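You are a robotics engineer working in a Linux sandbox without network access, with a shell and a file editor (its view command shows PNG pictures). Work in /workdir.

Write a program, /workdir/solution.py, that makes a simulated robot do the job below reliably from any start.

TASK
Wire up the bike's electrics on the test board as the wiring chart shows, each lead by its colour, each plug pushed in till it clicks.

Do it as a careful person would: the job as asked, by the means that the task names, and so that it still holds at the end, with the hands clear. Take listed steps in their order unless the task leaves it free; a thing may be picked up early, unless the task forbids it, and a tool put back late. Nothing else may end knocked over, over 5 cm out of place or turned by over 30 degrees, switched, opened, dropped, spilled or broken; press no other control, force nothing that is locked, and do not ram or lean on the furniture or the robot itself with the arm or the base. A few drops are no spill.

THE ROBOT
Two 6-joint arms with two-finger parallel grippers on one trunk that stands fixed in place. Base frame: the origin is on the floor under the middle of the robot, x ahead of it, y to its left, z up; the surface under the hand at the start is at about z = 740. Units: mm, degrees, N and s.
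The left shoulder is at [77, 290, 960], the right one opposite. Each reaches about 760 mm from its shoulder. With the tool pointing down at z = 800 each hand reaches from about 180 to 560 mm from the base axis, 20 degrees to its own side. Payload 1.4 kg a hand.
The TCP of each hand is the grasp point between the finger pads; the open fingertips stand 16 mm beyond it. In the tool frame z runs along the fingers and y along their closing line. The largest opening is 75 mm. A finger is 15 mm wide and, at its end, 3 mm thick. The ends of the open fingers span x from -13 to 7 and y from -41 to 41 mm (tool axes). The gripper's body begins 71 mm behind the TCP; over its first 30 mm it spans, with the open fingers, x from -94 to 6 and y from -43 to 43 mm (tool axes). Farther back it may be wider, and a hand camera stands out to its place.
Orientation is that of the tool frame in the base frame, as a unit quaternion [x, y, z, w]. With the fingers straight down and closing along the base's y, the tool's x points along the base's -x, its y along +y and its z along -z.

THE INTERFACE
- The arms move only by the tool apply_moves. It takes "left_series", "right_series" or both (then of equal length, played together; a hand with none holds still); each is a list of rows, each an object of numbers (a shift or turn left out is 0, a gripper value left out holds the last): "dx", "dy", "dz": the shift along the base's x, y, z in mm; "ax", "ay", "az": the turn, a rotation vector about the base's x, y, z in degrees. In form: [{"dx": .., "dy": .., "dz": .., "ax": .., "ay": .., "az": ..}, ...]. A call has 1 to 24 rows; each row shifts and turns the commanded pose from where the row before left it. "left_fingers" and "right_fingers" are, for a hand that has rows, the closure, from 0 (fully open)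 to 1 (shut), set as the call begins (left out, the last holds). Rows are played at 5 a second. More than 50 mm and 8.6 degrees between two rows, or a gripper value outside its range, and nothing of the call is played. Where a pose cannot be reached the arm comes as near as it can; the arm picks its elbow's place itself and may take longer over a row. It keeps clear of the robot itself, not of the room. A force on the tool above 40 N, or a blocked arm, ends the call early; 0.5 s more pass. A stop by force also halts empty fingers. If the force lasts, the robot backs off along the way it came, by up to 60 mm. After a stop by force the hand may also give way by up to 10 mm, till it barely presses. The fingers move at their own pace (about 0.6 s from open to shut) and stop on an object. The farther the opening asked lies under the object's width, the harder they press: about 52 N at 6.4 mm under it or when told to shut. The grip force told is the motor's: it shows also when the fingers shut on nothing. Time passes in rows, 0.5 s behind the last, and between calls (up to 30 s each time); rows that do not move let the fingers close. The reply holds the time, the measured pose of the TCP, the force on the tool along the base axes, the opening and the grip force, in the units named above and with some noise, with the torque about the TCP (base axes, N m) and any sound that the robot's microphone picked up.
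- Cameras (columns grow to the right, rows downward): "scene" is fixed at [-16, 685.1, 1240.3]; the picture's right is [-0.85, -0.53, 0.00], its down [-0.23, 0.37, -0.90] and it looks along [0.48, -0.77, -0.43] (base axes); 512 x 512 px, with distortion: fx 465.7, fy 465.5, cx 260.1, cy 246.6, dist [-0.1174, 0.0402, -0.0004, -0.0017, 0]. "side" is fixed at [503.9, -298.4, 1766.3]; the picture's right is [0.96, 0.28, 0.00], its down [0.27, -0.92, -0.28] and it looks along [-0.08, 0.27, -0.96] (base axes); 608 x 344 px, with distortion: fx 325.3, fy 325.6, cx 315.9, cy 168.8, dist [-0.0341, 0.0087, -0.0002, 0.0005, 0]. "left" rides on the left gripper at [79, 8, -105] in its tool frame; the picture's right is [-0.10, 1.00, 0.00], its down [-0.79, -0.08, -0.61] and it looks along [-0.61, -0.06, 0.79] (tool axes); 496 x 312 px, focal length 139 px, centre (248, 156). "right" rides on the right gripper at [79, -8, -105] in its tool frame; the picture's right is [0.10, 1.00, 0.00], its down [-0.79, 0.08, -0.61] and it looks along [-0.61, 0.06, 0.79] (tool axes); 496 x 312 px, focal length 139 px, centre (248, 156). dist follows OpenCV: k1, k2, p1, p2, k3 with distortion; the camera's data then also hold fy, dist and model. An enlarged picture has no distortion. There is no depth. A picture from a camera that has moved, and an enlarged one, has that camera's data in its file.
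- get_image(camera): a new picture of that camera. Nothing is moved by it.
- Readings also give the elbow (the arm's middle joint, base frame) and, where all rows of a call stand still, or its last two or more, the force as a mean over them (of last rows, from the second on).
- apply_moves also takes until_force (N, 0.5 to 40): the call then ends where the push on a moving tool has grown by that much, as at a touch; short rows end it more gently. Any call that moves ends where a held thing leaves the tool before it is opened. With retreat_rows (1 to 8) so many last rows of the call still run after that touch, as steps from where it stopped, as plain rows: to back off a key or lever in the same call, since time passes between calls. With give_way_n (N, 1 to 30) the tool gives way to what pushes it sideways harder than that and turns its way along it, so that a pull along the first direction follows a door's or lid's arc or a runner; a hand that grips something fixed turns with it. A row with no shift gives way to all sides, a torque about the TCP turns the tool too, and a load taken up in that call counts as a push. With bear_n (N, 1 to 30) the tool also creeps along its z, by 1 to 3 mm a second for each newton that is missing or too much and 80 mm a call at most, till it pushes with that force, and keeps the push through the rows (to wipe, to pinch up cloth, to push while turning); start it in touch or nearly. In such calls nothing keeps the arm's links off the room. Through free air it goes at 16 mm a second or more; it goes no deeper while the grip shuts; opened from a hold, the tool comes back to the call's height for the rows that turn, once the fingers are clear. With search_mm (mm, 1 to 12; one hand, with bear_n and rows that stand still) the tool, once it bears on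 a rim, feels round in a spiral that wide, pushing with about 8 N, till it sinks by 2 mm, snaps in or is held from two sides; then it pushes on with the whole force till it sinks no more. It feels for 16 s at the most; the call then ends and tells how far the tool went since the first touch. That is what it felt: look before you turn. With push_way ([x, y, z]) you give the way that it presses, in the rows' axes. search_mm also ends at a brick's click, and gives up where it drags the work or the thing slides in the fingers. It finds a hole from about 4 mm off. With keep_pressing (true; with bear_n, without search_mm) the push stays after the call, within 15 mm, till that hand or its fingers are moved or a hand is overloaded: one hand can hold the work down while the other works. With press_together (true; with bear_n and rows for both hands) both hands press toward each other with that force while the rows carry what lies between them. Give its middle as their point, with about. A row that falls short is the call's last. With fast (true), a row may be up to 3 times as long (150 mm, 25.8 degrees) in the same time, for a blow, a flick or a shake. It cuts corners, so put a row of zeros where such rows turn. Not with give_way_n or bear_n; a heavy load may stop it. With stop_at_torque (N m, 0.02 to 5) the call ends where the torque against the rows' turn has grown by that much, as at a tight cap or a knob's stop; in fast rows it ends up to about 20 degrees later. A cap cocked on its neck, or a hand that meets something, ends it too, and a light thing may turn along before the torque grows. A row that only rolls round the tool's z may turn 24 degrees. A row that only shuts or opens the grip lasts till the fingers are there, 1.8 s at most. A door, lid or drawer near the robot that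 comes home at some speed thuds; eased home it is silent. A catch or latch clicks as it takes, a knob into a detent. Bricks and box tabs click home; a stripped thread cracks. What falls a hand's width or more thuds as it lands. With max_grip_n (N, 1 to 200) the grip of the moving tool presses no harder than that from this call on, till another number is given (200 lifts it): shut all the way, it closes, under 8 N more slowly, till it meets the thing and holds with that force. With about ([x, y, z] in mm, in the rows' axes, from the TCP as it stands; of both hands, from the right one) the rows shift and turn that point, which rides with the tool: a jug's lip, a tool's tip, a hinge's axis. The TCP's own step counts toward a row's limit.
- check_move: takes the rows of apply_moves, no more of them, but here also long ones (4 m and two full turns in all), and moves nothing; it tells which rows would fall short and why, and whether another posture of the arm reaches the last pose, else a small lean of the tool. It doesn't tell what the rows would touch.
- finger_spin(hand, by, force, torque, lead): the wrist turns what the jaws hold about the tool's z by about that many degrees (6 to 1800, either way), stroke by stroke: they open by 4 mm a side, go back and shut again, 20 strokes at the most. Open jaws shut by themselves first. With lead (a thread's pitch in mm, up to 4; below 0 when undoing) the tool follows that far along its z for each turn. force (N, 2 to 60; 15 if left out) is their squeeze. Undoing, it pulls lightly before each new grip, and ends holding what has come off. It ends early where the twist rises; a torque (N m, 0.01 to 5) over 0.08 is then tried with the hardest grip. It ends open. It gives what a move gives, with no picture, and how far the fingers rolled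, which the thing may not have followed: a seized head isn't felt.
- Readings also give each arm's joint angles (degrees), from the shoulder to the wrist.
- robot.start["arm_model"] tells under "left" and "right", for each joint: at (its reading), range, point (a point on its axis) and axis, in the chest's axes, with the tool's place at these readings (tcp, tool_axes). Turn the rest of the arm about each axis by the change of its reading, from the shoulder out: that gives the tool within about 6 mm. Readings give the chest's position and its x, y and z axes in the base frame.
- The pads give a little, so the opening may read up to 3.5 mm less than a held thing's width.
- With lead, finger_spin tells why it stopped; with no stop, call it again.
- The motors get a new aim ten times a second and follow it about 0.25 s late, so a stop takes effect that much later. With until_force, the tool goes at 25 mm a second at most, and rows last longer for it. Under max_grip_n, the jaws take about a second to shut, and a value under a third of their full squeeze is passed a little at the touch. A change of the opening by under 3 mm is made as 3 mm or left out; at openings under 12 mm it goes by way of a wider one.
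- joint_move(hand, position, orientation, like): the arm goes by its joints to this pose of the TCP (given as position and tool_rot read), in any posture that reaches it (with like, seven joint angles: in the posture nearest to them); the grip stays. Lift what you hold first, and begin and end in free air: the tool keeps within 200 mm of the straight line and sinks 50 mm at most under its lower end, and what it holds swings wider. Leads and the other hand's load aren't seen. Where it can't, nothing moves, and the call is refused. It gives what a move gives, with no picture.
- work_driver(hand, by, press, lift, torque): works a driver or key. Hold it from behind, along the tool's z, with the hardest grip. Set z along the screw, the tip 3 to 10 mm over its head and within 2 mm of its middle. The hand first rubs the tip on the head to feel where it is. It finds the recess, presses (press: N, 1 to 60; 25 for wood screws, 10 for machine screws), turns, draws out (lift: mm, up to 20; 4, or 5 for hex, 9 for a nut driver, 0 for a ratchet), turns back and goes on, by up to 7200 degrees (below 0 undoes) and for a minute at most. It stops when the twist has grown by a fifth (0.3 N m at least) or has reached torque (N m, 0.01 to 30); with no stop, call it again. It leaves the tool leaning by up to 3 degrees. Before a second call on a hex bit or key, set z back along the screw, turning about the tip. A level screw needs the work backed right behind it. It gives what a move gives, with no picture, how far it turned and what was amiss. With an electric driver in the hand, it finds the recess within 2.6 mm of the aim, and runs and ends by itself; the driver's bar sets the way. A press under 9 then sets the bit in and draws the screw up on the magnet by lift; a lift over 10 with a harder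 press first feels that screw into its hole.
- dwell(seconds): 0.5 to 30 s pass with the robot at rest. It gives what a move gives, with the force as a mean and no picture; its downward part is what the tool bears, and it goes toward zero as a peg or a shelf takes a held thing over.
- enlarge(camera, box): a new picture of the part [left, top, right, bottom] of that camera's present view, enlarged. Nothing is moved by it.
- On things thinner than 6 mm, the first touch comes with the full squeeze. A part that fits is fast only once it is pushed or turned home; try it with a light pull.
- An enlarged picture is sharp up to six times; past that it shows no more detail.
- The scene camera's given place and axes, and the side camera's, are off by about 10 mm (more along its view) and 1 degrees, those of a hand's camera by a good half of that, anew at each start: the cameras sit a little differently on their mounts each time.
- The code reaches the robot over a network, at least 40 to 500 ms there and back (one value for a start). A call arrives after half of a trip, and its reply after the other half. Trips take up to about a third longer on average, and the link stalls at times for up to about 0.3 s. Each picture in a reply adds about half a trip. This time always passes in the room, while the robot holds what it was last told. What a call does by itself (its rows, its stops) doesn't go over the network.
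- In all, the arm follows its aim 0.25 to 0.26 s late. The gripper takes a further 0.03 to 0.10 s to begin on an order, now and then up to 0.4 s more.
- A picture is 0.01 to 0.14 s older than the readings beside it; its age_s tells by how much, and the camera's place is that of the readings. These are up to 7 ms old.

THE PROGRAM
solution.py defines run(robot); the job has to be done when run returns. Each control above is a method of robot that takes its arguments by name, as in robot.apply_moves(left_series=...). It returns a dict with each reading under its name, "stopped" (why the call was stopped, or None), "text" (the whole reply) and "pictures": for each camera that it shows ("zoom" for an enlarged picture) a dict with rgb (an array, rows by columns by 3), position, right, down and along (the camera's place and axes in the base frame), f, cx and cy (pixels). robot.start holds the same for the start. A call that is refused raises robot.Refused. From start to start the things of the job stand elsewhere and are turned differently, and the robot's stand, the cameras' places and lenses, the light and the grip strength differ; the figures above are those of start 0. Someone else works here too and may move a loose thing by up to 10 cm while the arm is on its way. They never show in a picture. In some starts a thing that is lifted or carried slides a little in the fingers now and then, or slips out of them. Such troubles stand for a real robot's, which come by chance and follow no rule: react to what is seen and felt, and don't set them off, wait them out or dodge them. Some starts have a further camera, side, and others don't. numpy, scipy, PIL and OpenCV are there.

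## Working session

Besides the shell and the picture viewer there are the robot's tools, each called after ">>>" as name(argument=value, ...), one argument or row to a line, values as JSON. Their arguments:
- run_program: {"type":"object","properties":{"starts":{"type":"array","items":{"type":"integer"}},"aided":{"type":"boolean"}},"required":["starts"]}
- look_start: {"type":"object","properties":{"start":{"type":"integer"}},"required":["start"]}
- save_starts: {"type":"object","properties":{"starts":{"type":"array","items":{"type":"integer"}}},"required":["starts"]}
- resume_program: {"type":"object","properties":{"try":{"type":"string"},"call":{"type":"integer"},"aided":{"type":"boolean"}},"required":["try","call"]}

Start 0 reads:
t: 0.0
left_position: [305.6, 135.9, 1012.9]
left_tool_rot: [0.002, 1.0, 0.0, 0.003]
left_force: [-0.8, 0.8, 0.9]
left_wrist_torque: [0.0, -0.02, -0.02]
left_grip_width: 75.0
left_gripper_force: 0.0
left_joint angles: [29.6, 13.6, 0.0, 81.7, 84.4, 90.1, 29.4]
left_elbow: [130.9, 258.8, 1217.0]
right_position: [302.5, -143.4, 1012.7]
right_tool_rot: [-0.001, 1.0, 0.0, 0.003]
right_force: [1.3, 0.4, -0.9]
right_wrist_torque: [0.0, 0.02, -0.03]
right_grip_width: 75.0
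right_gripper_force: 0.0
right_joint angles: [28.8, 12.1, 0.0, 83.6, 83.9, 90.2, 28.6]
right_elbow: [126.1, -264.1, 1218.2]
chest position: [-0.1, -0.1, 960.0]
chest axes: [[1.0, 0.0, 0.0], [0.0, 1.0, 0.0], [0.0, 0.0, 1.0]]
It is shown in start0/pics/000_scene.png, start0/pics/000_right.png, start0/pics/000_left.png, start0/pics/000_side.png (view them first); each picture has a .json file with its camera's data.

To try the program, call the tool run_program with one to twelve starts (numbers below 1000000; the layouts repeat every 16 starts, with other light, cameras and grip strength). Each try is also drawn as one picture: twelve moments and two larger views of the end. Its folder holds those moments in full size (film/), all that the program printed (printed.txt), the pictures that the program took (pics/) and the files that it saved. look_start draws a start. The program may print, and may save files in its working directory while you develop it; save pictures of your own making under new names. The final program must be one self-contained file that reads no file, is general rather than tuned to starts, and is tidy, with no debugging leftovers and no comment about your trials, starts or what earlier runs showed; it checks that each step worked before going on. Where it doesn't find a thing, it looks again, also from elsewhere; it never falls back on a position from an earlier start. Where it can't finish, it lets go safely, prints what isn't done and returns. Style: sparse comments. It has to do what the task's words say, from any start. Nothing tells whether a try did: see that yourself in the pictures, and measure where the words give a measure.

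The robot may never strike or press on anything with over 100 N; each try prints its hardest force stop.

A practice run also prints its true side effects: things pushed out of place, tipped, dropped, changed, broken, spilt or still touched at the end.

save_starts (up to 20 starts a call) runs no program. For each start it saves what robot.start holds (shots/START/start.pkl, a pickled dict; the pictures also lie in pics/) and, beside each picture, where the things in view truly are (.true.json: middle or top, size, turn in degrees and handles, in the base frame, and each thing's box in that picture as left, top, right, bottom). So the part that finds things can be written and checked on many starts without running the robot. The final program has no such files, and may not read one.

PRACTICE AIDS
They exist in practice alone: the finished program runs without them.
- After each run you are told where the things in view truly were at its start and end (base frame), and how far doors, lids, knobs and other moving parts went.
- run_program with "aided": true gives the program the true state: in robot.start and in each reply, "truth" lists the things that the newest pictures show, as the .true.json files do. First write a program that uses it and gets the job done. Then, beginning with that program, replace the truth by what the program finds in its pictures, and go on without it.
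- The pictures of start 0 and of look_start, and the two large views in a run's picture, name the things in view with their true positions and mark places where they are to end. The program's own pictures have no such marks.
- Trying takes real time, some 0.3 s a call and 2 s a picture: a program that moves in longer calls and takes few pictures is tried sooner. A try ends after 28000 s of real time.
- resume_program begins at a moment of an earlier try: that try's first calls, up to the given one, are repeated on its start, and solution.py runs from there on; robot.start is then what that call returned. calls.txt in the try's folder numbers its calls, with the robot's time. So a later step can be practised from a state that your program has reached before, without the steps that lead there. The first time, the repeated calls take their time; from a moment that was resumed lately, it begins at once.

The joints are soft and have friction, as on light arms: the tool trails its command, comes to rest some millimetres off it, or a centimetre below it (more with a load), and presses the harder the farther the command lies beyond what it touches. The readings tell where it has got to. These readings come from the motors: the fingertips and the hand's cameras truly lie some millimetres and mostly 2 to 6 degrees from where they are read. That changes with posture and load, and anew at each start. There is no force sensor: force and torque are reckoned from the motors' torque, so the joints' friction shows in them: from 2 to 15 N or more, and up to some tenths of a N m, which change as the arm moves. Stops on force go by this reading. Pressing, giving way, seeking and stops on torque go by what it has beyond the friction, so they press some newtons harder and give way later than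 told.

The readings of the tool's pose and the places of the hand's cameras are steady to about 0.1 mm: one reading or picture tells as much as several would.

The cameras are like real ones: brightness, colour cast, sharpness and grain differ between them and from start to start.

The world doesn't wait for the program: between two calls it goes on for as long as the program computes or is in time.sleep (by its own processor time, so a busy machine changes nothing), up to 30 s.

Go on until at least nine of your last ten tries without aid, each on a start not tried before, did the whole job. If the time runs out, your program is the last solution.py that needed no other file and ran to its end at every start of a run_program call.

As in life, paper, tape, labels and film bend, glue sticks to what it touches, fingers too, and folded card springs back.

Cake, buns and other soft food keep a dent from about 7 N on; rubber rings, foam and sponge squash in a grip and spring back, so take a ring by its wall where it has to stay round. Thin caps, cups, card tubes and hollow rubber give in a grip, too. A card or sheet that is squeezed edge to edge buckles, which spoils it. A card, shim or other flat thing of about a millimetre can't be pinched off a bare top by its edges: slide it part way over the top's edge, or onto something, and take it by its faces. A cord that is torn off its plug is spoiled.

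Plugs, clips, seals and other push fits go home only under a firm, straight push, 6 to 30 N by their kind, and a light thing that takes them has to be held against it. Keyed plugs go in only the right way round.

```bash
cd /workdir; ls -laR . | head -50; for f in start0/pics/*.json; do echo $f; cat $f; echo; done; nproc; free -g; python3 -c "import cv2, scipy, numpy; print(cv2.__version__, scipy.__version__, numpy.__version__)"; pip list 2>/dev/null
```

```text
.:
total 16
drwxr-xr-x  4 agent agent 4096 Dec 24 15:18 .
drwxr-xr-x 22 root  root  4096 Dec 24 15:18 ..
drwxr-xr-x  2 agent agent 4096 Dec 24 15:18 pics
drwxr-xr-x  3 agent agent 4096 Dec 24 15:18 start0

./pics:
total 8
drwxr-xr-x 2 agent agent 4096 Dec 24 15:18 .
drwxr-xr-x 4 agent agent 4096 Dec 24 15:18 ..

./start0:
total 12
drwxr-xr-x 3 agent agent 4096 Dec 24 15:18 .
drwxr-xr-x 4 agent agent 4096 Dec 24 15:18 ..
drwxr-xr-x 2 agent agent 4096 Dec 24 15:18 pics

./start0/pics:
total 1120
drwxr-xr-x 2 agent agent   4096 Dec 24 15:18 .
drwxr-xr-x 3 agent agent   4096 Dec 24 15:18 ..
-rw-r--r-- 1 agent agent    197 Jan  1  1970 000_left.json
-rw-r--r-- 1 agent agent 251943 Jan  1  1970 000_left.png
-rw-r--r-- 1 agent agent    197 Jan  1  1970 000_right.json
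-rw-r--r-- 1 agent agent 218011 Jan  1  1970 000_right.png
-rw-r--r-- 1 agent agent    275 Jan  1  1970 000_scene.json
-rw-r--r-- 1 agent agent 359468 Jan  1  1970 000_scene.png
-rw-r--r-- 1 agent agent    275 Jan  1  1970 000_side.json
-rw-r--r-- 1 agent agent 284119 Jan  1  1970 000_side.png
start0/pics/000_left.json
{"position": [226.2, 144.0, 1117.7], "right": [0.1007, 0.995, -0.0001], "down": [0.7828, -0.0792, 0.6172], "along": [0.6141, -0.0623, -0.7868], "f": 138.8, "cx": 248.0, "cy": 156.0, "age_s": 0.027}
start0/pics/000_right.json
{"position": [222.2, -151.8, 1116.9], "right": [-0.1005, 0.995, -0.0019], "down": [0.7821, 0.0801, 0.6181], "along": [0.6151, 0.0606, -0.7861], "f": 138.8, "cx": 248.0, "cy": 156.0, "age_s": 0.034}
start0/pics/000_scene.json
{"position": [-16.0, 685.1, 1240.3], "right": [-0.8493, -0.528, 0.0], "down": [-0.227, 0.3651, -0.9029], "along": [0.4767, -0.7668, -0.4299], "f": 465.7, "cx": 260.1, "cy": 246.6, "fy": 465.5, "dist": [-0.1174, 0.0402, -0.0004, -0.0017, 0], "model": "radial", "age_s": 0.034}
start0/pics/000_side.json
{"position": [503.9, -298.4, 1766.3], "right": [0.9591, 0.2831, 0.0], "down": [0.2716, -0.9202, -0.2818], "along": [-0.0798, 0.2703, -0.9595], "f": 325.3, "cx": 315.9, "cy": 168.8, "fy": 325.6, "dist": [-0.0341, 0.0087, -0.0002, 0.0005, 0], "model": "radial", "age_s": 0.029}
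2
               total        used        free      shared  buff/cache   available
Mem:               3           0           3           0           0           3
Swap:              0           0           0
4.12.0 1.16.1 2.3.5
```

View /workdir/start0/pics/000_scene.png

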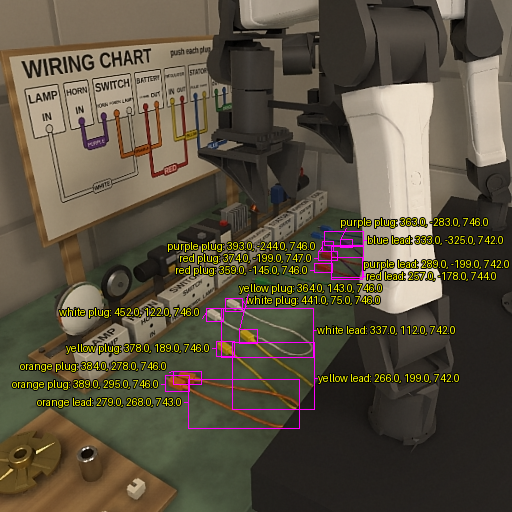

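View /workdir/start0/pics/000_right.png

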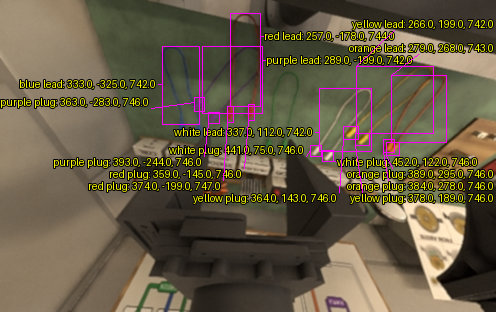

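View /workdir/start0/pics/000_left.png

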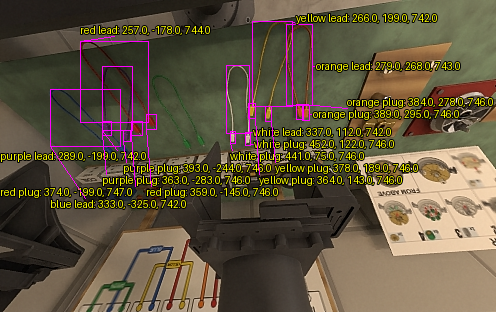

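View /workdir/start0/pics/000_side.png

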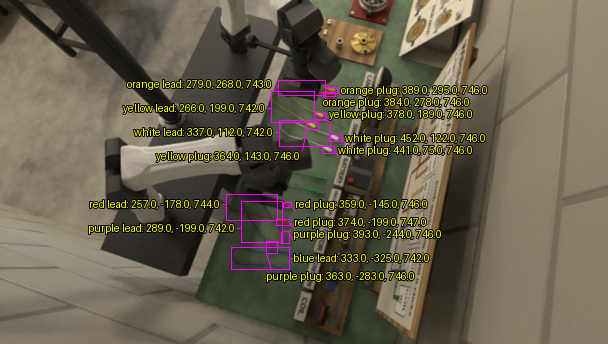

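>>> save_starts(
  starts=[0,1,2,3,4,5,6,7,8,9,10,11,12,13,14,15],
)

```text
shots/0: start.pkl, pics/000_scene.true.json, pics/000_right.true.json, pics/000_left.true.json, pics/000_side.true.json
shots/1: start.pkl, pics/000_scene.true.json, pics/000_right.true.json, pics/000_left.true.json, pics/000_side.true.json
shots/2: start.pkl, pics/000_scene.true.json, pics/000_right.true.json, pics/000_left.true.json, pics/000_side.true.json
shots/3: start.pkl, pics/000_scene.true.json, pics/000_right.true.json, pics/000_left.true.json, pics/000_side.true.json
shots/4: start.pkl, pics/000_scene.true.json, pics/000_right.true.json, pics/000_left.true.json, pics/000_side.true.json
shots/5: start.pkl, pics/000_scene.true.json, pics/000_right.true.json, pics/000_left.true.json, pics/000_side.true.json
shots/6: start.pkl, pics/000_scene.true.json, pics/000_right.true.json, pics/000_left.true.json, pics/000_side.true.json
shots/7: start.pkl, pics/000_scene.true.json, pics/000_right.true.json, pics/000_left.true.json, pics/000_side.true.json
shots/8: start.pkl, pics/000_scene.true.json, pics/000_right.true.json, pics/000_left.true.json, pics/000_side.true.json
shots/9: start.pkl, pics/000_scene.true.json, pics/000_right.true.json, pics/000_left.true.json, pics/000_side.true.json
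shots/10: start.pkl, pics/000_scene.true.json, pics/000_right.true.json, pics/000_left.true.json, pics/000_side.true.json
shots/11: start.pkl, pics/000_scene.true.json, pics/000_right.true.json, pics/000_left.true.json, pics/000_side.true.json
shots/12: start.pkl, pics/000_scene.true.json, pics/000_right.true.json, pics/000_left.true.json, pics/000_side.true.json
shots/13: start.pkl, pics/000_scene.true.json, pics/000_right.true.json, pics/000_left.true.json, pics/000_side.true.json
shots/14: start.pkl, pics/000_scene.true.json, pics/000_right.true.json, pics/000_left.true.json, pics/000_side.true.json
shots/15: start.pkl, pics/000_scene.true.json, pics/000_right.true.json, pics/000_left.true.json, pics/000_side.true.json
```

```bash
cd /workdir; ls shots/0 shots/0/pics; cat shots/0/pics/000_scene.true.json; echo; cat shots/0/pics/000_side.true.json; echo; python3 -c "
import pickle
d=pickle.load(open('shots/0/start.pkl','rb'))
for k,v in d.items():
    if k=='pictures':
        for c,p in v.items(): print(c,{a:(b.shape if a=='rgb' else b) for a,b in p.items()})
    else: print(k,':',v)
"
```

```text
shots/0:
pics
start.pkl

shots/0/pics:
000_left.json
000_left.png
000_left.true.json
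000_right.json
000_right.png
000_right.true.json
000_scene.json
000_scene.png
000_scene.true.json
000_side.json
000_side.png
000_side.true.json
{"time_s": 0.0, "things": [{"name": "white lead", "centre": [337.0, 112.0, 742.0], "corners": [[260.0, 105.0, 742.0], [421.0, 80.0, 746.0], [432.0, 126.0, 746.0], [263.0, 134.0, 742.0]], "top_z": 746.0, "box": [221, 308, 313, 357]}, {"name": "white plug", "centre": [452.0, 122.0, 746.0], "size": [13.0, 13.0, 45.0], "yaw": -103.0, "tilt": 90, "foot_top_z": [740.0, 753.0], "box": [206, 308, 223, 321]}, {"name": "white plug", "centre": [441.0, 75.0, 746.0], "size": [13.0, 13.0, 45.0], "yaw": -103.0, "tilt": 90, "foot_top_z": [740.0, 753.0], "box": [225, 298, 242, 311]}, {"name": "purple lead", "centre": [289.0, -199.0, 742.0], "corners": [[224.0, -174.0, 742.0], [346.0, -273.0, 746.0], [377.0, -231.0, 746.0], [244.0, -142.0, 742.0]], "top_z": 746.0, "box": [331, 246, 363, 277]}, {"name": "purple plug", "centre": [393.0, -244.0, 746.0], "size": [13.0, 13.0, 45.0], "yaw": -128.0, "tilt": 90, "foot_top_z": [740.0, 753.0], "box": [322, 241, 333, 251]}, {"name": "purple plug", "centre": [363.0, -283.0, 746.0], "size": [13.0, 13.0, 45.0], "yaw": -120.0, "tilt": 90, "foot_top_z": [740.0, 753.0], "box": [340, 239, 352, 247]}, {"name": "orange lead", "centre": [279.0, 268.0, 743.0], "corners": [[209.0, 276.0, 743.0], [213.0, 238.0, 746.0], [365.0, 272.0, 746.0], [369.0, 294.0, 747.0]], "top_z": 747.0, "box": [188, 379, 299, 428]}, {"name": "orange plug", "centre": [389.0, 295.0, 746.0], "size": [13.0, 13.0, 45.0], "yaw": -87.0, "tilt": 90, "foot_top_z": [740.0, 753.0], "box": [165, 375, 189, 391]}, {"name": "orange plug", "centre": [384.0, 278.0, 746.0], "size": [13.0, 13.0, 45.0], "yaw": -71.0, "tilt": 90, "foot_top_z": [740.0, 753.0], "box":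 [173, 371, 201, 384]}, {"name": "red lead", "centre": [257.0, -178.0, 744.0], "corners": [[182.0, -172.0, 742.0], [184.0, -204.0, 742.0], [354.0, -199.0, 748.0], [339.0, -144.0, 746.0]], "top_z": 748.0, "box": [331, 257, 362, 279]}, {"name": "red plug", "centre": [359.0, -145.0, 746.0], "size": [13.0, 13.0, 45.0], "yaw": -92.0, "tilt": 90, "foot_top_z": [740.0, 753.0], "box": [314, 263, 332, 272]}, {"name": "red plug", "centre": [374.0, -199.0, 747.0], "size": [13.0, 13.0, 45.0], "yaw": -90.0, "tilt": 88, "foot_top_z": [740.0, 754.0], "box": [318, 251, 337, 260]}, {"name": "yellow lead", "centre": [266.0, 199.0, 742.0], "corners": [[195.0, 205.0, 742.0], [345.0, 150.0, 746.0], [358.0, 194.0, 746.0], [208.0, 241.0, 742.0]], "top_z": 746.0, "box": [232, 342, 314, 409]}, {"name": "yellow plug", "centre": [378.0, 189.0, 746.0], "size": [13.0, 13.0, 45.0], "yaw": -104.0, "tilt": 90, "foot_top_z": [740.0, 753.0], "box": [216, 341, 234, 356]}, {"name": "yellow plug", "centre": [364.0, 143.0, 746.0], "size": [13.0, 13.0, 45.0], "yaw": -109.0, "tilt": 90, "foot_top_z": [740.0, 753.0], "box": [239, 329, 257, 343]}, {"name": "blue lead", "centre": [333.0, -325.0, 742.0], "corners": [[256.0, -322.0, 742.0], [261.0, -355.0, 742.0], [420.0, -333.0, 746.0], [422.0, -285.0, 746.0]], "top_z": 746.0, "box": [324, 231, 363, 245]}]}
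{"time_s": 0.0, "things": [{"name": "white lead", "centre": [337.0, 112.0, 742.0], "corners": [[260.0, 105.0, 742.0], [421.0, 80.0, 746.0], [432.0, 126.0, 746.0], [263.0, 134.0, 742.0]], "top_z": 746.0, "box": [279, 120, 330, 146]}, {"name": "white plug", "centre": [452.0, 122.0, 746.0], "size": [13.0, 13.0, 45.0], "yaw": -103.0, "tilt": 90, "foot_top_z": [740.0, 753.0], "box": [329, 134, 341, 141]}, {"name": "white plug", "centre": [441.0, 75.0, 746.0], "size": [13.0, 13.0, 45.0], "yaw": -103.0, "tilt": 90, "foot_top_z": [740.0, 753.0], "box": [322, 146, 334, 153]}, {"name": "purple lead", "centre": [289.0, -199.0, 742.0], "corners": [[224.0, -174.0, 742.0], [346.0, -273.0, 746.0], [377.0, -231.0, 746.0], [244.0, -142.0, 742.0]], "top_z": 746.0, "box": [241, 201, 282, 242]}, {"name": "purple plug", "centre": [393.0, -244.0, 746.0], "size": [13.0, 13.0, 45.0], "yaw": -128.0, "tilt": 90, "foot_top_z": [740.0, 753.0], "box": [281, 231, 289, 243]}, {"name": "purple plug", "centre": [363.0, -283.0, 746.0], "size": [13.0, 13.0, 45.0], "yaw": -120.0, "tilt": 90, "foot_top_z": [740.0, 753.0], "box": [266, 241, 277, 253]}, {"name": "orange lead", "centre": [279.0, 268.0, 743.0], "corners": [[209.0, 276.0, 743.0], [213.0, 238.0, 746.0], [365.0, 272.0, 746.0], [369.0, 294.0, 747.0]], "top_z": 747.0, "box": [278, 80, 325, 95]}, {"name": "orange plug", "centre": [389.0, 295.0, 746.0], "size": [13.0, 13.0, 45.0], "yaw": -87.0, "tilt": 90, "foot_top_z": [740.0, 753.0], "box": [325, 87, 337, 93]}, {"name": "orange plug", "centre": [384.0, 278.0, 746.0], "size": [13.0, 13.0, 45.0], "yaw": -71.0, "tilt": 90, "foot_top_z": [740.0, 753.0], "box": [323, 92, 335, 96]}, {"name": "red lead", "centre": [257.0, -178.0, 744.0], "corners": [[182.0, -172.0, 742.0], [184.0, -204.0, 742.0], [354.0, -199.0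, 748.0], [339.0, -144.0, 746.0]], "top_z": 748.0, "box": [226, 194, 277, 220]}, {"name": "red plug", "centre": [359.0, -145.0, 746.0], "size": [13.0, 13.0, 45.0], "yaw": -92.0, "tilt": 90, "foot_top_z": [740.0, 753.0], "box": [283, 202, 291, 207]}, {"name": "red plug", "centre": [374.0, -199.0, 747.0], "size": [13.0, 13.0, 45.0], "yaw": -90.0, "tilt": 88, "foot_top_z": [740.0, 754.0], "box": [276, 219, 290, 225]}, {"name": "yellow lead", "centre": [266.0, 199.0, 742.0], "corners": [[195.0, 205.0, 742.0], [345.0, 150.0, 746.0], [358.0, 194.0, 746.0], [208.0, 241.0, 742.0]], "top_z": 746.0, "box": [271, 91, 314, 122]}, {"name": "yellow plug", "centre": [378.0, 189.0, 746.0], "size": [13.0, 13.0, 45.0], "yaw": -104.0, "tilt": 90, "foot_top_z": [740.0, 753.0], "box": [314, 112, 325, 119]}, {"name": "yellow plug", "centre": [364.0, 143.0, 746.0], "size": [13.0, 13.0, 45.0], "yaw": -109.0, "tilt": 90, "foot_top_z": [740.0, 753.0], "box": [306, 122, 318, 129]}, {"name": "blue lead", "centre": [333.0, -325.0, 742.0], "corners": [[256.0, -322.0, 742.0], [261.0, -355.0, 742.0], [420.0, -333.0, 746.0], [422.0, -285.0, 746.0]], "top_z": 746.0, "box": [231, 247, 289, 269]}]}
stopped : None
text : t: 0.0
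left_position: [305.6, 135.9, 1012.9]
left_tool_rot: [0.002, 1.0, 0.0, 0.003]
left_force: [-0.8, 0.8, 0.9]
left_wrist_torque: [0.0, -0.02, -0.02]
left_grip_width: 75.0
left_gripper_force: 0.0
left_joint angles: [29.6, 13.6, 0.0, 81.7, 84.4, 90.1, 29.4]
left_elbow: [130.9, 258.8, 1217.0]
right_position: [302.5, -143.4, 1012.7]
right_tool_rot: [-0.001, 1.0, 0.0, 0.003]
right_force: [1.3, 0.4, -0.9]
right_wrist_torque: [0.0, 0.02, -0.03]
right_grip_width: 75.0
right_gripper_force: 0.0
right_joint angles: [28.8, 12.1, 0.0, 83.6, 83.9, 90.2, 28.6]
right_elbow: [126.1, -264.1, 1218.2]
chest position: [-0.1, -0.1, 960.0]
chest axes: [[1.0, 0.0, 0.0], [0.0, 1.0, 0.0], [0.0, 0.0, 1.0]]
t : 0.0
left_position : [305.6, 135.9, 1012.9]
left_tool_rot : [0.002, 1.0, 0.0, 0.003]
left_force : [-0.8, 0.8, 0.9]
left_wrist_torque : [0.0, -0.02, -0.02]
left_grip_width : 75.0
left_gripper_force : 0.0
left_joint angles : [29.6, 13.6, 0.0, 81.7, 84.4, 90.1, 29.4]
left_elbow : [130.9, 258.8, 1217.0]
right_position : [302.5, -143.4, 1012.7]
right_tool_rot : [-0.001, 1.0, 0.0, 0.003]
right_force : [1.3, 0.4, -0.9]
right_wrist_torque : [0.0, 0.02, -0.03]
right_grip_width : 75.0
right_gripper_force : 0.0
right_joint angles : [28.8, 12.1, 0.0, 83.6, 83.9, 90.2, 28.6]
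right_elbow : [126.1, -264.1, 1218.2]
chest position : [-0.1, -0.1, 960.0]
chest axes : [[1.0, 0.0, 0.0], [0.0, 1.0, 0.0], [0.0, 0.0, 1.0]]
scene {'position': array([ -16. ,  685.1, 1240.3]), 'right': array([-0.8493, -0.528 ,  0.    ]), 'down': array([-0.227 ,  0.3651, -0.9029]), 'along': array([ 0.4767, -0.7668, -0.4299]), 'f': 465.7, 'cx': 260.1, 'cy': 246.6, 'fy': 465.5, 'dist': array([-0.1174,  0.0402, -0.0004, -0.0017,  0.    ]), 'model': 'radial', 'age_s': 0.034, 'rgb': (512, 512, 3)}
right {'position': array([ 222.2, -151.8, 1116.9]), 'right': array([-0.1005,  0.995 , -0.0019]), 'down': array([0.7821, 0.0801, 0.6181]), 'along': array([ 0.6151,  0.0606, -0.7861]), 'f': 138.8, 'cx': 248.0, 'cy': 156.0, 'age_s': 0.034, 'rgb': (312, 496, 3)}
left {'position': array([ 226.2,  144. , 1117.7]), 'right': array([ 1.007e-01,  9.950e-01, -1.000e-04]), 'down': array([ 0.7828, -0.0792,  0.6172]), 'along': array([ 0.6141, -0.0623, -0.7868]), 'f': 138.8, 'cx': 248.0, 'cy': 156.0, 'age_s': 0.027, 'rgb': (312, 496, 3)}
side {'position': array([ 503.9, -298.4, 1766.3]), 'right': array([0.9591, 0.2831, 0.    ]), 'down': array([ 0.2716, -0.9202, -0.2818]), 'along': array([-0.0798,  0.2703, -0.9595]), 'f': 325.3, 'cx': 315.9, 'cy': 168.8, 'fy': 325.6, 'dist': array([-0.0341,  0.0087, -0.0002,  0.0005,  0.    ]), 'model': 'radial', 'age_s': 0.029, 'rgb': (344, 608, 3)}
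arm_model : {'left': {'at': [29.63, 13.62, 0.0, 81.73, 84.38, 90.14, 29.41], 'range': [[-148.0, 173.0], [-88.0, 118.0], [0.0, 0.0], [2.0, 175.0], [-88.0, 88.0], [2.0, 178.0], [-118.0, 118.0]], 'point': [[60.0, 300.0, -40.9], [77.4, 290.1, 0.0], [77.4, 290.1, 0.0], [131.4, 259.3, 256.6], [348.3, 136.0, 293.5], [383.0, 116.3, 219.6], [348.8, 135.8, 184.2]], 'axis': [[0.0, 0.0, -1.0], [0.4945, 0.8692, 0.0], [0.0, 0.0, 0.0], [0.4945, 0.8692, 0.0], [0.4945, 0.8692, 0.0], [0.8692, -0.4944, 0.0047], [-0.0052, 0.0002, 1.0]], 'slides': [False, False, False, False, False, False, False], 'tcp': [305.5, 135.9, 52.9], 'tool_axes': [[-1.0, 0.0039, -0.0053], [0.0039, 1.0, -0.0002], [0.0052, -0.0002, -1.0]]}, 'right': {'at': [28.79, 12.15, 0.0, 83.62, 83.92, 90.22, 28.65], 'range': [[-148.0, 173.0], [-88.0, 118.0], [0.0, 0.0], [2.0, 175.0], [-88.0, 88.0], [2.0, 178.0], [-118.0, 118.0]], 'point': [[60.0, -300.0, -40.9], [77.5, -290.3, 0.0], [77.5, -290.3, 0.0], [126.2, -263.6, 258.1], [345.1, -143.3, 293.2], [380.1, -124.1, 219.4], [345.7, -143.1, 183.9]], 'axis': [[0.0, 0.0, 1.0], [-0.4816, 0.8764, 0.0], [0.0, 0.0, 0.0], [-0.4816, 0.8764, 0.0], [-0.4816, 0.8764, 0.0], [-0.8764, -0.4816, -0.0054], [0.0066, -0.0008, -1.0]], 'slides': [False, False, False, False, False, False, False], 'tcp': [302.6, -143.3, 52.6], 'tool_axes': [[-1.0, -0.0025, -0.0066], [-0.0025, 1.0, -0.0008], [0.0066, -0.0008, -1.0]]}}
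```

```bash
cd /workdir; mkdir -p v; cat > mont.py <<'E'
import sys, cv2, numpy as np
def mont(files, out, cols, scale=1.0, crop=None):
    ims=[]
    for f in files:
        im=cv2.imread(f) if isinstance(f,str) else f
        if crop: im=im[crop[1]:crop[3],crop[0]:crop[2]]
        if scale!=1: im=cv2.resize(im,None,fx=scale,fy=scale,interpolation=cv2.INTER_CUBIC if scale>1 else cv2.INTER_AREA)
        ims.append(im)
    h=max(i.shape[0] for i in ims); w=max(i.shape[1] for i in ims)
    rows=(len(ims)+cols-1)//cols
    M=np.zeros((rows*h,cols*w,3),np.uint8)
    for k,i in enumerate(ims):
        M[(k//cols)*h:(k//cols)*h+i.shape[0],(k%cols)*w:(k%cols)*w+i.shape[1]]=i
    cv2.imwrite(out,M)
if __name__=='__main__':
    mont(sys.argv[4:],sys.argv[1],int(sys.argv[2]),float(sys.argv[3]))
E
python3 mont.py v/a.png 3 1 shots/{0,1,2,3,4,5}/pics/000_scene.png; python3 mont.py v/b.png 3 1 shots/{0,1,2,3,4,5,6,7,8}/pics/000_left.png
```

```text
(no output)
```

View /workdir/v/a.png

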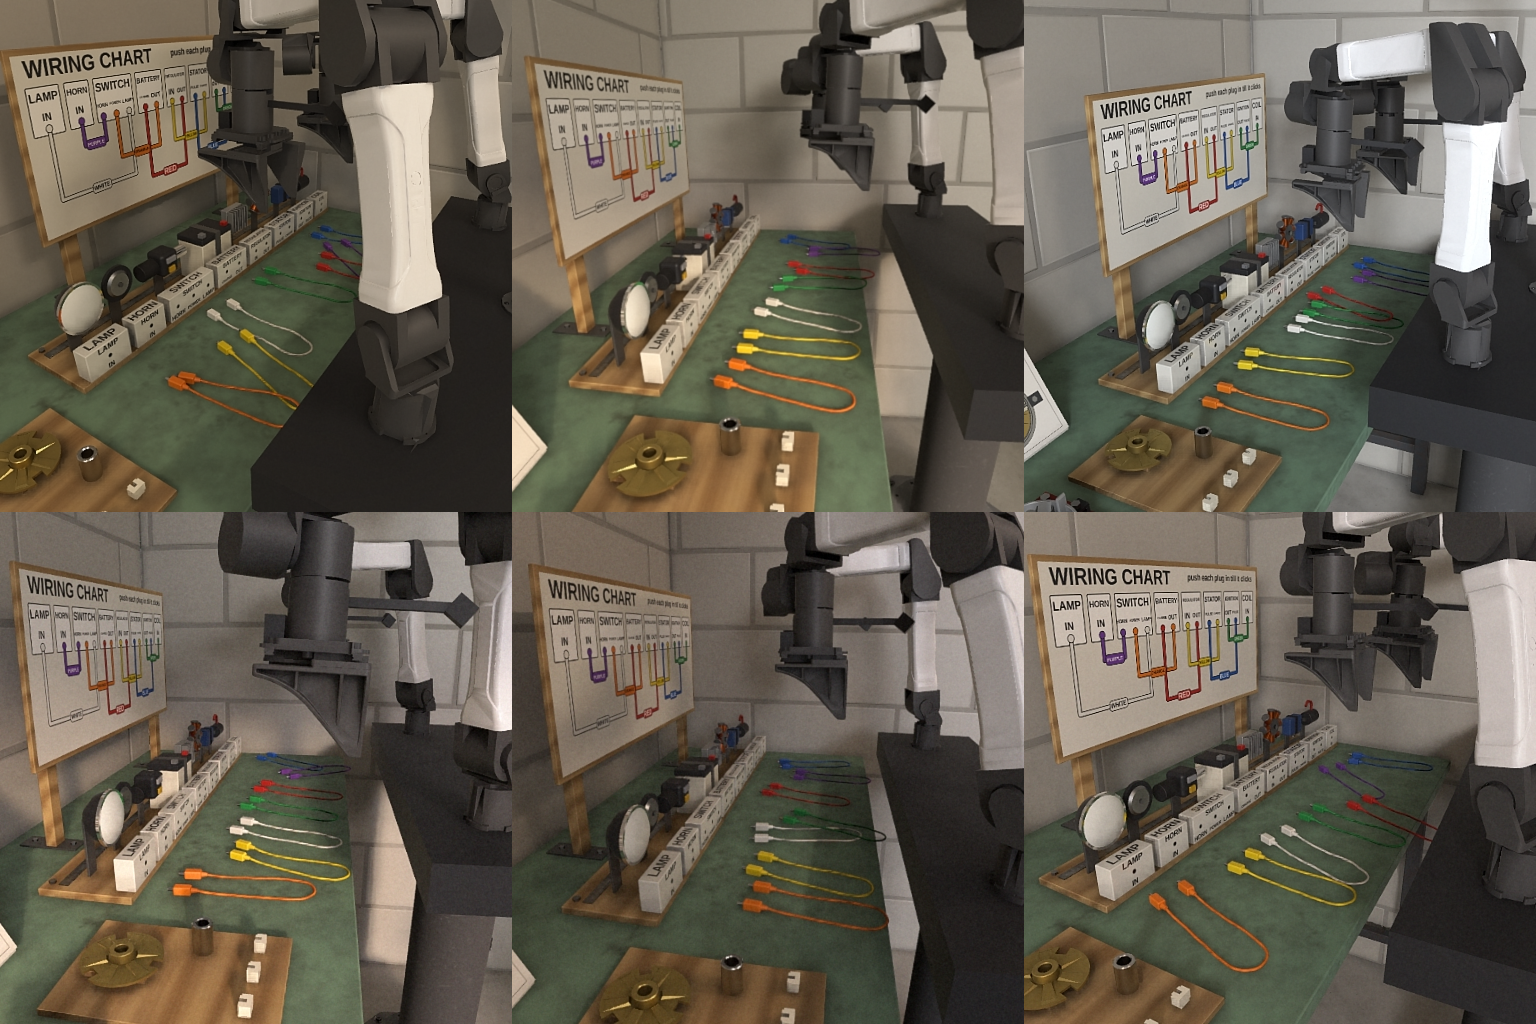

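View /workdir/v/b.png

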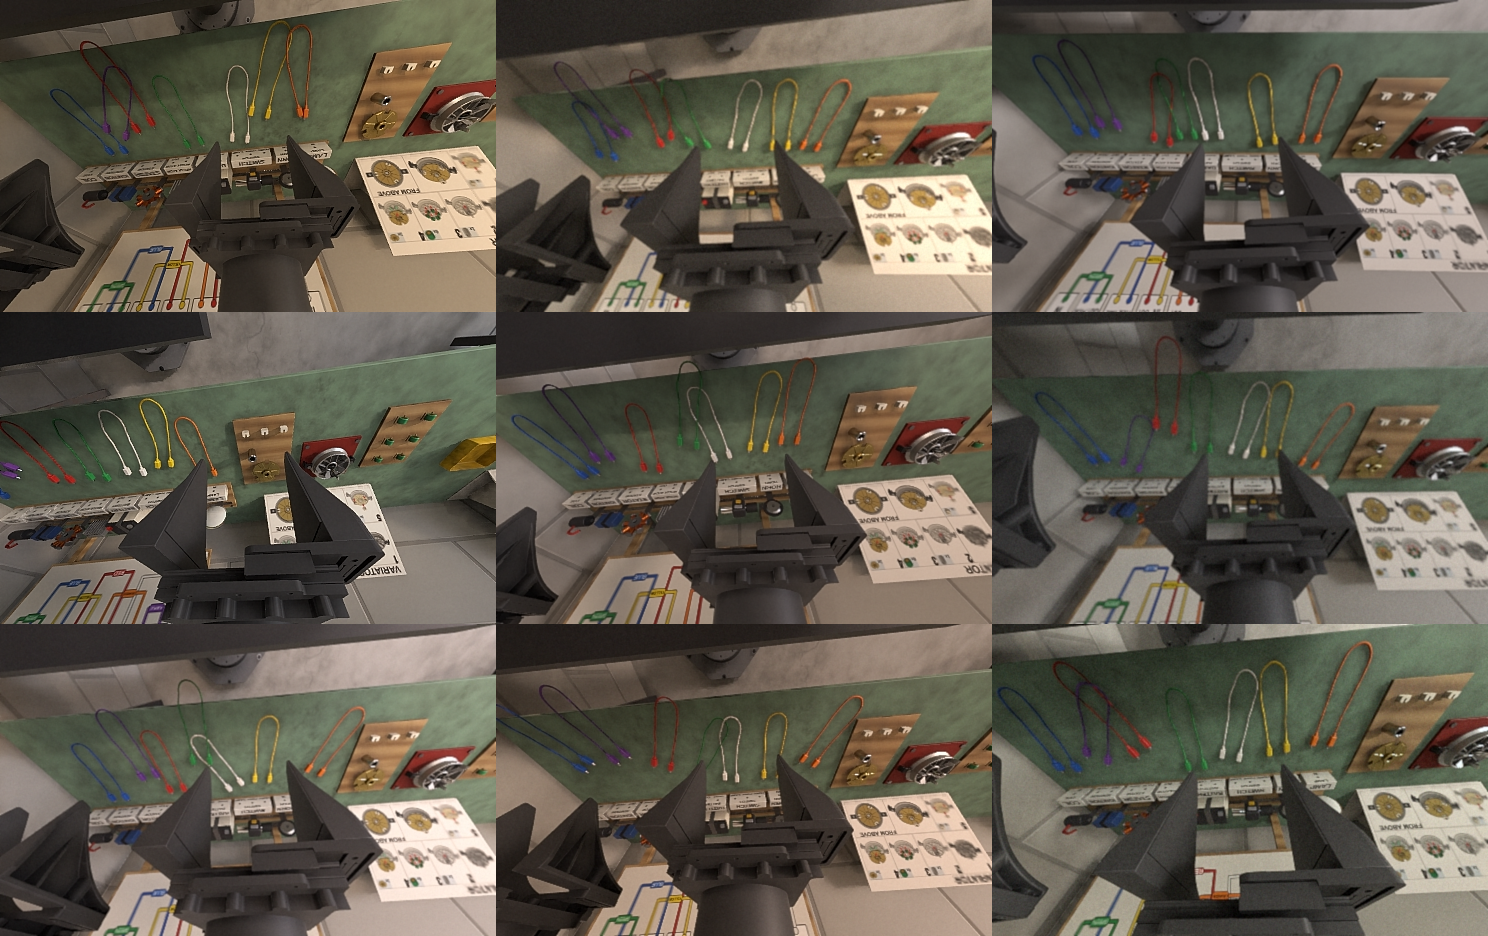

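```bash
cd /workdir; python3 -c "
import pickle,json,numpy as np
np.set_printoptions(precision=2,suppress=True,linewidth=200)
from scipy.spatial.transform import Rotation as R
names=set()
for s in range(16):
    d=pickle.load(open(f'shots/{s}/start.pkl','rb'))
    print(s,d['left_position'],d['right_position'],d['chest position'],d['chest axes'][0], d['arm_model']['left']['point'][0])
    for c,p in d['pictures'].items():
        ex=''
        if c in('left','right'):
            Rt=R.from_quat(d[c+'_tool_rot']).as_matrix()
            ex=(Rt.T@(p['position']-d[c+'_position']),Rt.T@p['along'],Rt.T@p['right'])
        print('   ',c,p['rgb'].shape,p['position'],p['along'],p['f'],p['cx'],p['cy'],p.get('dist'),p.get('model'),ex)
        for t in json.load(open(f'shots/{s}/pics/000_{c}.true.json'))['things']: names.add(t['name'])
print(names)
"; python3 mont.py v/a.png 3 1 shots/{6,7,8,9,10,11}/pics/000_scene.png
```

```text
0 [305.6, 135.9, 1012.9] [302.5, -143.4, 1012.7] [-0.1, -0.1, 960.0] [1.0, 0.0, 0.0] [60.0, 300.0, -40.9]
    scene (512, 512, 3) [ -16.   685.1 1240.3] [ 0.48 -0.77 -0.43] 465.7 260.1 246.6 [-0.12  0.04 -0.   -0.    0.  ] radial 
    right (312, 496, 3) [ 222.2 -151.8 1116.9] [ 0.62  0.06 -0.79] 138.8 248.0 156.0 None None (array([  79.69,   -8.24, -104.68]), array([-0.61,  0.06,  0.79]), array([0.1, 1. , 0. ]))
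    left (312, 496, 3) [ 226.2  144.  1117.7] [ 0.61 -0.06 -0.79] 138.8 248.0 156.0 None None (array([  78.8 ,    7.78, -105.27]), array([-0.61, -0.06,  0.79]), array([-0.1,  1. ,  0. ]))
    side (344, 608, 3) [ 503.9 -298.4 1766.3] [-0.08  0.27 -0.96] 325.3 315.9 168.8 [-0.03  0.01 -0.    0.    0.  ] radial 
1 [261.0, 84.4, 1012.9] [292.3, -160.0, 1012.5] [0.1, 0.0, 960.2] [1.0, 0.0004, 0.0] [60.0, 300.0, -40.9]
    scene (512, 512, 3) [ 309.5  778.3 1115.9] [ 0.14 -0.94 -0.3 ] 421.6 260.1 246.6 [-0.12  0.04 -0.   -0.    0.  ] radial 
    right (312, 496, 3) [ 213.2 -168.7 1117.3] [ 0.61  0.06 -0.79] 138.8 248.0 156.0 None None (array([  79.54,   -8.12, -104.52]), array([-0.61,  0.06,  0.79]), array([0.1, 1. , 0. ]))
    left (312, 496, 3) [ 181.6   91.9 1117.4] [ 0.61 -0.06 -0.79] 138.8 248.0 156.0 None None (array([  78.98,    7.92, -104.79]), array([-0.61, -0.06,  0.79]), array([-0.1,  1. ,  0. ]))
    side (344, 608, 3) [ 639.   -17.  1794.6] [-0.17 -0.12 -0.98] 311.2 315.9 168.8 [-0.03  0.01 -0.    0.    0.  ] radial 
2 [276.7, 184.4, 1011.8] [256.7, -95.3, 1012.5] [0.0, 0.0, 959.9] [1.0, 0.0004, 0.0] [60.0, 300.0, -40.9]
    scene (512, 512, 3) [ -60.4 1130.6 1290.8] [ 0.42 -0.84 -0.33] 620.2 260.1 246.6 [-0.12  0.04 -0.   -0.    0.  ] radial 
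    right (312, 496, 3) [ 176.6 -103.9 1117.1] [ 0.61  0.06 -0.79] 138.8 248.0 156.0 None None (array([  79.5 ,   -8.28, -105.08]), array([-0.61,  0.06,  0.79]), array([ 0.1,  1. , -0. ]))
    left (312, 496, 3) [ 199.6  191.5 1118.1] [ 0.59 -0.05 -0.8 ] 138.8 248.0 156.0 None None (array([  79.03,    7.84, -104.82]), array([-0.61, -0.06,  0.79]), array([-0.1,  1. , -0. ]))
    side (344, 608, 3) [ 618.4   50.3 1791.9] [-0.22 -0.07 -0.97] 369.0 315.9 168.8 [-0.03  0.01 -0.    0.    0.  ] radial 
3 [262.3, 459.8, 1009.8] [255.8, -97.9, 1012.5] [0.0, 0.1, 960.1] [1.0, 0.0, 0.0] [60.0, 300.0, -40.9]
    scene (512, 512, 3) [ 291.   920.9 1115.7] [ 0.14 -0.96 -0.25] 481.4 260.1 246.6 [-0.12  0.04 -0.   -0.    0.  ] radial 
    right (312, 496, 3) [ 173.9 -106.2 1115.4] [ 0.61  0.06 -0.79] 138.8 248.0 156.0 None None (array([  81.52,   -8.18, -103.21]), array([-0.61,  0.06,  0.79]), array([ 0.1,  1. , -0. ]))
    left (312, 496, 3) [ 183.5  465.3 1114.8] [ 0.61 -0.04 -0.79] 138.8 248.0 156.0 None None (array([  78.56,    7.71, -105.04]), array([-0.61, -0.06,  0.79]), array([-0.1,  1. ,  0. ]))
    side (344, 608, 3) [ 284.5 -151.6 1873.5] [ 0.14  0.1  -0.98] 286.1 315.9 168.8 [-0.03  0.01 -0.    0.    0.  ] radial 
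4 [266.3, 63.4, 1013.2] [306.9, -247.4, 1012.8] [0.0, -0.1, 960.1] [1.0, 0.0004, 0.0] [60.0, 300.0, -40.9]
    scene (512, 512, 3) [ 266.   706.1 1114.5] [ 0.15 -0.94 -0.29] 429.9 260.1 246.6 [-0.12  0.04 -0.   -0.    0.  ] radial 
    right (312, 496, 3) [ 228.2 -255.5 1117.4] [ 0.61  0.07 -0.79] 138.8 248.0 156.0 None None (array([  78.49,   -7.47, -104.8 ]), array([-0.61,  0.06,  0.79]), array([ 0.1,  1. , -0. ]))
    left (312, 496, 3) [ 186.1   71.8 1117.6] [ 0.61 -0.06 -0.79] 138.8 248.0 156.0 None None (array([  79.59,    8.03, -104.9 ]), array([-0.61, -0.06,  0.79]), array([-0.1,  1. , -0. ]))
    side (344, 608, 3) [ 632.8 -270.4 1763.6] [-0.25  0.17 -0.95] 316.0 315.9 168.8 [-0.03  0.01 -0.    0.    0.  ] radial 
5 [302.2, 139.2, 1012.7] [258.7, -89.0, 1012.5] [-0.1, -0.0, 959.9] [1.0, 0.0, 0.0] [60.0, 300.0, -40.9]
    scene (512, 512, 3) [  85.7  800.3 1158.2] [ 0.43 -0.83 -0.35] 486.7 260.1 246.6 [-0.12  0.04 -0.   -0.    0.  ] radial 
    right (312, 496, 3) [ 178.6  -96.8 1117.1] [ 0.61  0.06 -0.79] 138.8 248.0 156.0 None None (array([  79.71,   -7.48, -104.92]), array([-0.61,  0.06,  0.79]), array([0.1, 1. , 0. ]))
    left (312, 496, 3) [ 223.5  147.9 1117.7] [ 0.61 -0.07 -0.79] 138.8 248.0 156.0 None None (array([  78.94,    7.76, -104.89]), array([-0.61, -0.06,  0.79]), array([-0.1,  1. ,  0. ]))
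    side (344, 608, 3) [ 593.8  114.1 1797.5] [-0.11 -0.15 -0.98] 306.5 315.9 168.8 [-0.03  0.01 -0.    0.    0.  ] radial 
6 [264.3, 69.9, 1013.0] [297.1, -153.2, 1012.3] [-0.1, 0.0, 960.0] [1.0, 0.0004, 0.0] [60.0, 300.0, -40.9]
    scene (512, 512, 3) [ 284.7  734.5 1296. ] [ 0.17 -0.84 -0.51] 434.3 260.1 246.6 [-0.12  0.04 -0.   -0.    0.  ] radial 
    right (312, 496, 3) [ 217.8 -160.3 1117.2] [ 0.61  0.06 -0.79] 138.8 248.0 156.0 None None (array([  79.13,   -7.25, -105.02]), array([-0.61,  0.06,  0.79]), array([ 0.1,  1. , -0. ]))
    left (312, 496, 3) [ 184.2   77.8 1117.8] [ 0.61 -0.06 -0.79] 138.8 248.0 156.0 None None (array([  79.49,    7.74, -105.28]), array([-0.61, -0.06,  0.79]), array([-0.1,  1. , -0. ]))
    side (344, 608, 3) [ 724.2   75.  1767.4] [-0.26 -0.2  -0.94] 364.8 315.9 168.8 [-0.03  0.01 -0.    0.    0.  ] radial 
7 [264.2, 71.7, 1012.9] [301.4, -144.4, 1012.7] [0.0, 0.1, 960.0] [1.0, 0.0004, 0.0] [60.0, 300.0, -40.9]
    scene (512, 512, 3) [  69.3  734.7 1176.7] [ 0.45 -0.81 -0.37] 506.7 260.1 246.6 [-0.12  0.04 -0.   -0.    0.  ] radial 
    right (312, 496, 3) [ 221.3 -152.6 1117.3] [ 0.61  0.06 -0.79] 138.8 248.0 156.0 None None (array([  79.73,   -7.93, -104.9 ]), array([-0.61,  0.06,  0.79]), array([ 0.1,  1. , -0. ]))
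    left (312, 496, 3) [ 184.8   79.9 1117.9] [ 0.61 -0.06 -0.79] 138.8 248.0 156.0 None None (array([  78.78,    7.83, -105.49]), array([-0.61, -0.06,  0.79]), array([-0.1,  1. , -0. ]))
    side (344, 608, 3) [ 528.8  -71.9 1836.5] [-0.11 -0.01 -0.99] 357.3 315.9 168.8 [-0.03  0.01 -0.    0.    0.  ] radial 
8 [297.0, 153.8, 1012.5] [263.7, -70.6, 1012.3] [0.2, -0.1, 960.0] [1.0, 0.0, 0.0] [60.0, 300.0, -40.9]
    scene (512, 512, 3) [ 136.2  843.9 1143.3] [ 0.34 -0.88 -0.34] 505.8 260.1 246.6 [-0.12  0.04 -0.   -0.    0.  ] radial 
    right (312, 496, 3) [ 184.5  -78.5 1117.4] [ 0.61  0.06 -0.79] 138.8 248.0 156.0 None None (array([  79.22,   -7.11, -105.15]), array([-0.61,  0.06,  0.79]), array([0.1, 1. , 0. ]))
    left (312, 496, 3) [ 217.   161.5 1117.3] [ 0.61 -0.06 -0.79] 138.8 248.0 156.0 None None (array([  79.82,    7.59, -104.94]), array([-0.61, -0.06,  0.79]), array([-0.1,  1. , -0. ]))
    side (344, 608, 3) [ 606.3  150.3 1783.3] [-0.19 -0.19 -0.96] 315.0 315.9 168.8 [-0.03  0.01 -0.    0.    0.  ] radial 
9 [274.5, 441.4, 1011.5] [282.1, -177.8, 1012.3] [-0.2, 0.0, 960.0] [1.0, 0.0004, 0.0] [60.0, 300.0, -40.9]
    scene (512, 512, 3) [-304.4 1366.6 1592.2] [ 0.42 -0.81 -0.4 ] 620.2 260.1 246.6 [-0.12  0.04 -0.   -0.    0.  ] radial 
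    right (312, 496, 3) [ 202.6 -186.9 1117.3] [ 0.61  0.07 -0.79] 138.8 248.0 156.0 None None (array([  79.53,   -8.15, -105.05]), array([-0.61,  0.06,  0.79]), array([0.1, 1. , 0. ]))
    left (312, 496, 3) [ 196.1  448.1 1116.7] [ 0.61 -0.05 -0.79] 138.8 248.0 156.0 None None (array([  78.83,    7.8 , -104.8 ]), array([-0.61, -0.06,  0.79]), array([-0.1,  1. ,  0. ]))
    side (344, 608, 3) [ 235.4 -271.1 1831.3] [ 0.22  0.19 -0.96] 303.4 315.9 168.8 [-0.03  0.01 -0.    0.    0.  ] radial 
10 [240.5, 485.8, 1011.4] [262.3, -74.0, 1012.5] [-0.2, -0.1, 959.8] [1.0, 0.0, 0.0] [60.0, 300.0, -40.9]
    scene (512, 512, 3) [  89.8 1264.6 1197. ] [ 0.27 -0.93 -0.25] 620.2 260.1 246.6 [-0.12  0.04 -0.   -0.    0.  ] radial 
    right (312, 496, 3) [ 182.7  -82.5 1117.5] [ 0.61  0.07 -0.79] 138.8 248.0 156.0 None None (array([  79.84,   -7.55, -104.89]), array([-0.61,  0.06,  0.79]), array([0.1, 1. , 0. ]))
    left (312, 496, 3) [ 161.4  491.3 1116.6] [ 0.61 -0.04 -0.79] 138.8 248.0 156.0 None None (array([  79.07,    7.5 , -105.1 ]), array([-0.61, -0.06,  0.79]), array([-0.1,  1. ,  0. ]))
    side (344, 608, 3) [ 553.6 -182.5 1817.7] [-0.17  0.2  -0.96] 334.5 315.9 168.8 [-0.03  0.01 -0.    0.    0.  ] radial 
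11 [286.7, 424.2, 1012.6] [314.2, -238.8, 1012.7] [-0.0, 0.0, 960.0] [1.0, 0.0, 0.0] [60.0, 300.0, -40.9]
    scene (512, 512, 3) [  15.5  793.2 1202.3] [ 0.45 -0.83 -0.34] 601.1 260.1 246.6 [-0.12  0.04 -0.   -0.    0.  ] radial 
    right (312, 496, 3) [ 234.  -247.1 1117.2] [ 0.61  0.07 -0.79] 138.8 248.0 156.0 None None (array([  79.78,   -7.67, -104.87]), array([-0.61,  0.06,  0.79]), array([ 0.1,  1. , -0. ]))
    left (312, 496, 3) [ 207.6  430.5 1117.3] [ 0.61 -0.05 -0.79] 138.8 248.0 156.0 None None (array([  78.88,    7.51, -104.79]), array([-0.61, -0.06,  0.79]), array([-0.1,  1. , -0. ]))
    side (344, 608, 3) [ 282.8 -281.  1868.9] [ 0.17  0.15 -0.97] 308.2 315.9 168.8 [-0.03  0.01 -0.    0.    0.  ] radial 
12 [264.2, 63.8, 1013.5] [296.9, -152.9, 1012.8] [0.0, 0.1, 960.0] [1.0, 0.0004, 0.0] [60.0, 300.0, -40.9]
    scene (512, 512, 3) [ 303.1  773.9 1118. ] [ 0.14 -0.94 -0.3 ] 420.9 260.1 246.6 [-0.12  0.04 -0.   -0.    0.  ] radial 
    right (312, 496, 3) [ 217.6 -161.4 1117.5] [ 0.61  0.06 -0.79] 138.8 248.0 156.0 None None (array([  78.91,   -8.39, -105.  ]), array([-0.61,  0.06,  0.79]), array([0.1, 1. , 0. ]))
    left (312, 496, 3) [ 185.8   73.  1118.7] [ 0.6  -0.07 -0.79] 138.8 248.0 156.0 None None (array([  78.85,    8.04, -104.95]), array([-0.61, -0.06,  0.79]), array([-0.1,  1. ,  0. ]))
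    side (344, 608, 3) [ 552.7   29.1 1807.8] [-0.04 -0.17 -0.98] 317.3 315.9 168.8 [-0.03  0.01 -0.    0.    0.  ] radial 
13 [260.7, 85.2, 1009.7] [282.7, -176.2, 1012.0] [0.0, 0.0, 960.2] [1.0, 0.0004, 0.0] [60.0, 300.0, -40.9]
    scene (512, 512, 3) [ 277.2  739.4 1266.1] [ 0.18 -0.87 -0.46] 430.2 260.1 246.6 [-0.12  0.04 -0.   -0.    0.  ] radial 
    right (312, 496, 3) [ 204.5 -185.1 1117. ] [ 0.61  0.07 -0.79] 138.8 248.0 156.0 None None (array([  78.9 ,   -7.85, -104.56]), array([-0.61,  0.06,  0.79]), array([0.1, 1. , 0. ]))
    left (312, 496, 3) [ 181.5   93.8 1115.1] [ 0.61 -0.06 -0.79] 138.8 248.0 156.0 None None (array([  79.44,    8.07, -105.26]), array([-0.61, -0.06,  0.79]), array([-0.1,  1. ,  0. ]))
    side (344, 608, 3) [ 718.  -237.8 1767.5] [-0.3   0.17 -0.94] 338.5 315.9 168.8 [-0.03  0.01 -0.    0.    0.  ] radial 
14 [280.4, 437.2, 1010.8] [294.1, -158.7, 1012.6] [-0.0, -0.1, 959.9] [1.0, 0.0004, 0.0] [60.0, 300.0, -40.9]
    scene (512, 512, 3) [  45.3 1584.9 1292.1] [ 0.24 -0.94 -0.22] 620.2 260.1 246.6 [-0.12  0.04 -0.   -0.    0.  ] radial 
    right (312, 496, 3) [ 214.  -166.9 1117.2] [ 0.61  0.06 -0.79] 138.8 248.0 156.0 None None (array([  79.52,   -7.93, -105.06]), array([-0.61,  0.06,  0.79]), array([ 0.1,  1. , -0. ]))
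    left (312, 496, 3) [ 201.1  443.  1115.4] [ 0.61 -0.05 -0.79] 138.8 248.0 156.0 None None (array([  78.87,    7.63, -104.81]), array([-0.61, -0.06,  0.79]), array([-0.1,  1. , -0. ]))
    side (344, 608, 3) [-102.9  -37.5 2127.6] [ 0.46 -0.08 -0.88] 463.1 315.9 168.8 [-0.03  0.01 -0.    0.    0.  ] radial 
15 [260.5, 461.7, 1012.0] [258.7, -90.1, 1012.7] [-0.0, 0.0, 960.0] [1.0, 0.0004, 0.0] [60.0, 300.0, -40.9]
    scene (512, 512, 3) [   2.4  854.9 1150.5] [ 0.46 -0.83 -0.31] 589.0 260.1 246.6 [-0.12  0.04 -0.   -0.    0.  ] radial 
    right (312, 496, 3) [ 179.1  -97.7 1117.2] [ 0.61  0.06 -0.79] 138.8 248.0 156.0 None None (array([  79.  ,   -7.07, -104.99]), array([-0.61,  0.06,  0.79]), array([0.1, 1. , 0. ]))
    left (312, 496, 3) [ 180.7  467.5 1116.8] [ 0.61 -0.05 -0.79] 138.8 248.0 156.0 None None (array([  79.35,    7.8 , -105.01]), array([-0.61, -0.06,  0.79]), array([-0.1,  1. ,  0. ]))
    side (344, 608, 3) [ 213.7  -49.6 1860.7] [ 0.23  0.11 -0.97] 382.9 315.9 168.8 [-0.03  0.01 -0.    0.    0.  ] radial 
{'purple lead', 'orange lead', 'red plug', 'white lead', 'purple plug', 'red lead', 'yellow plug', 'blue lead', 'yellow lead', 'white plug', 'orange plug'}
```

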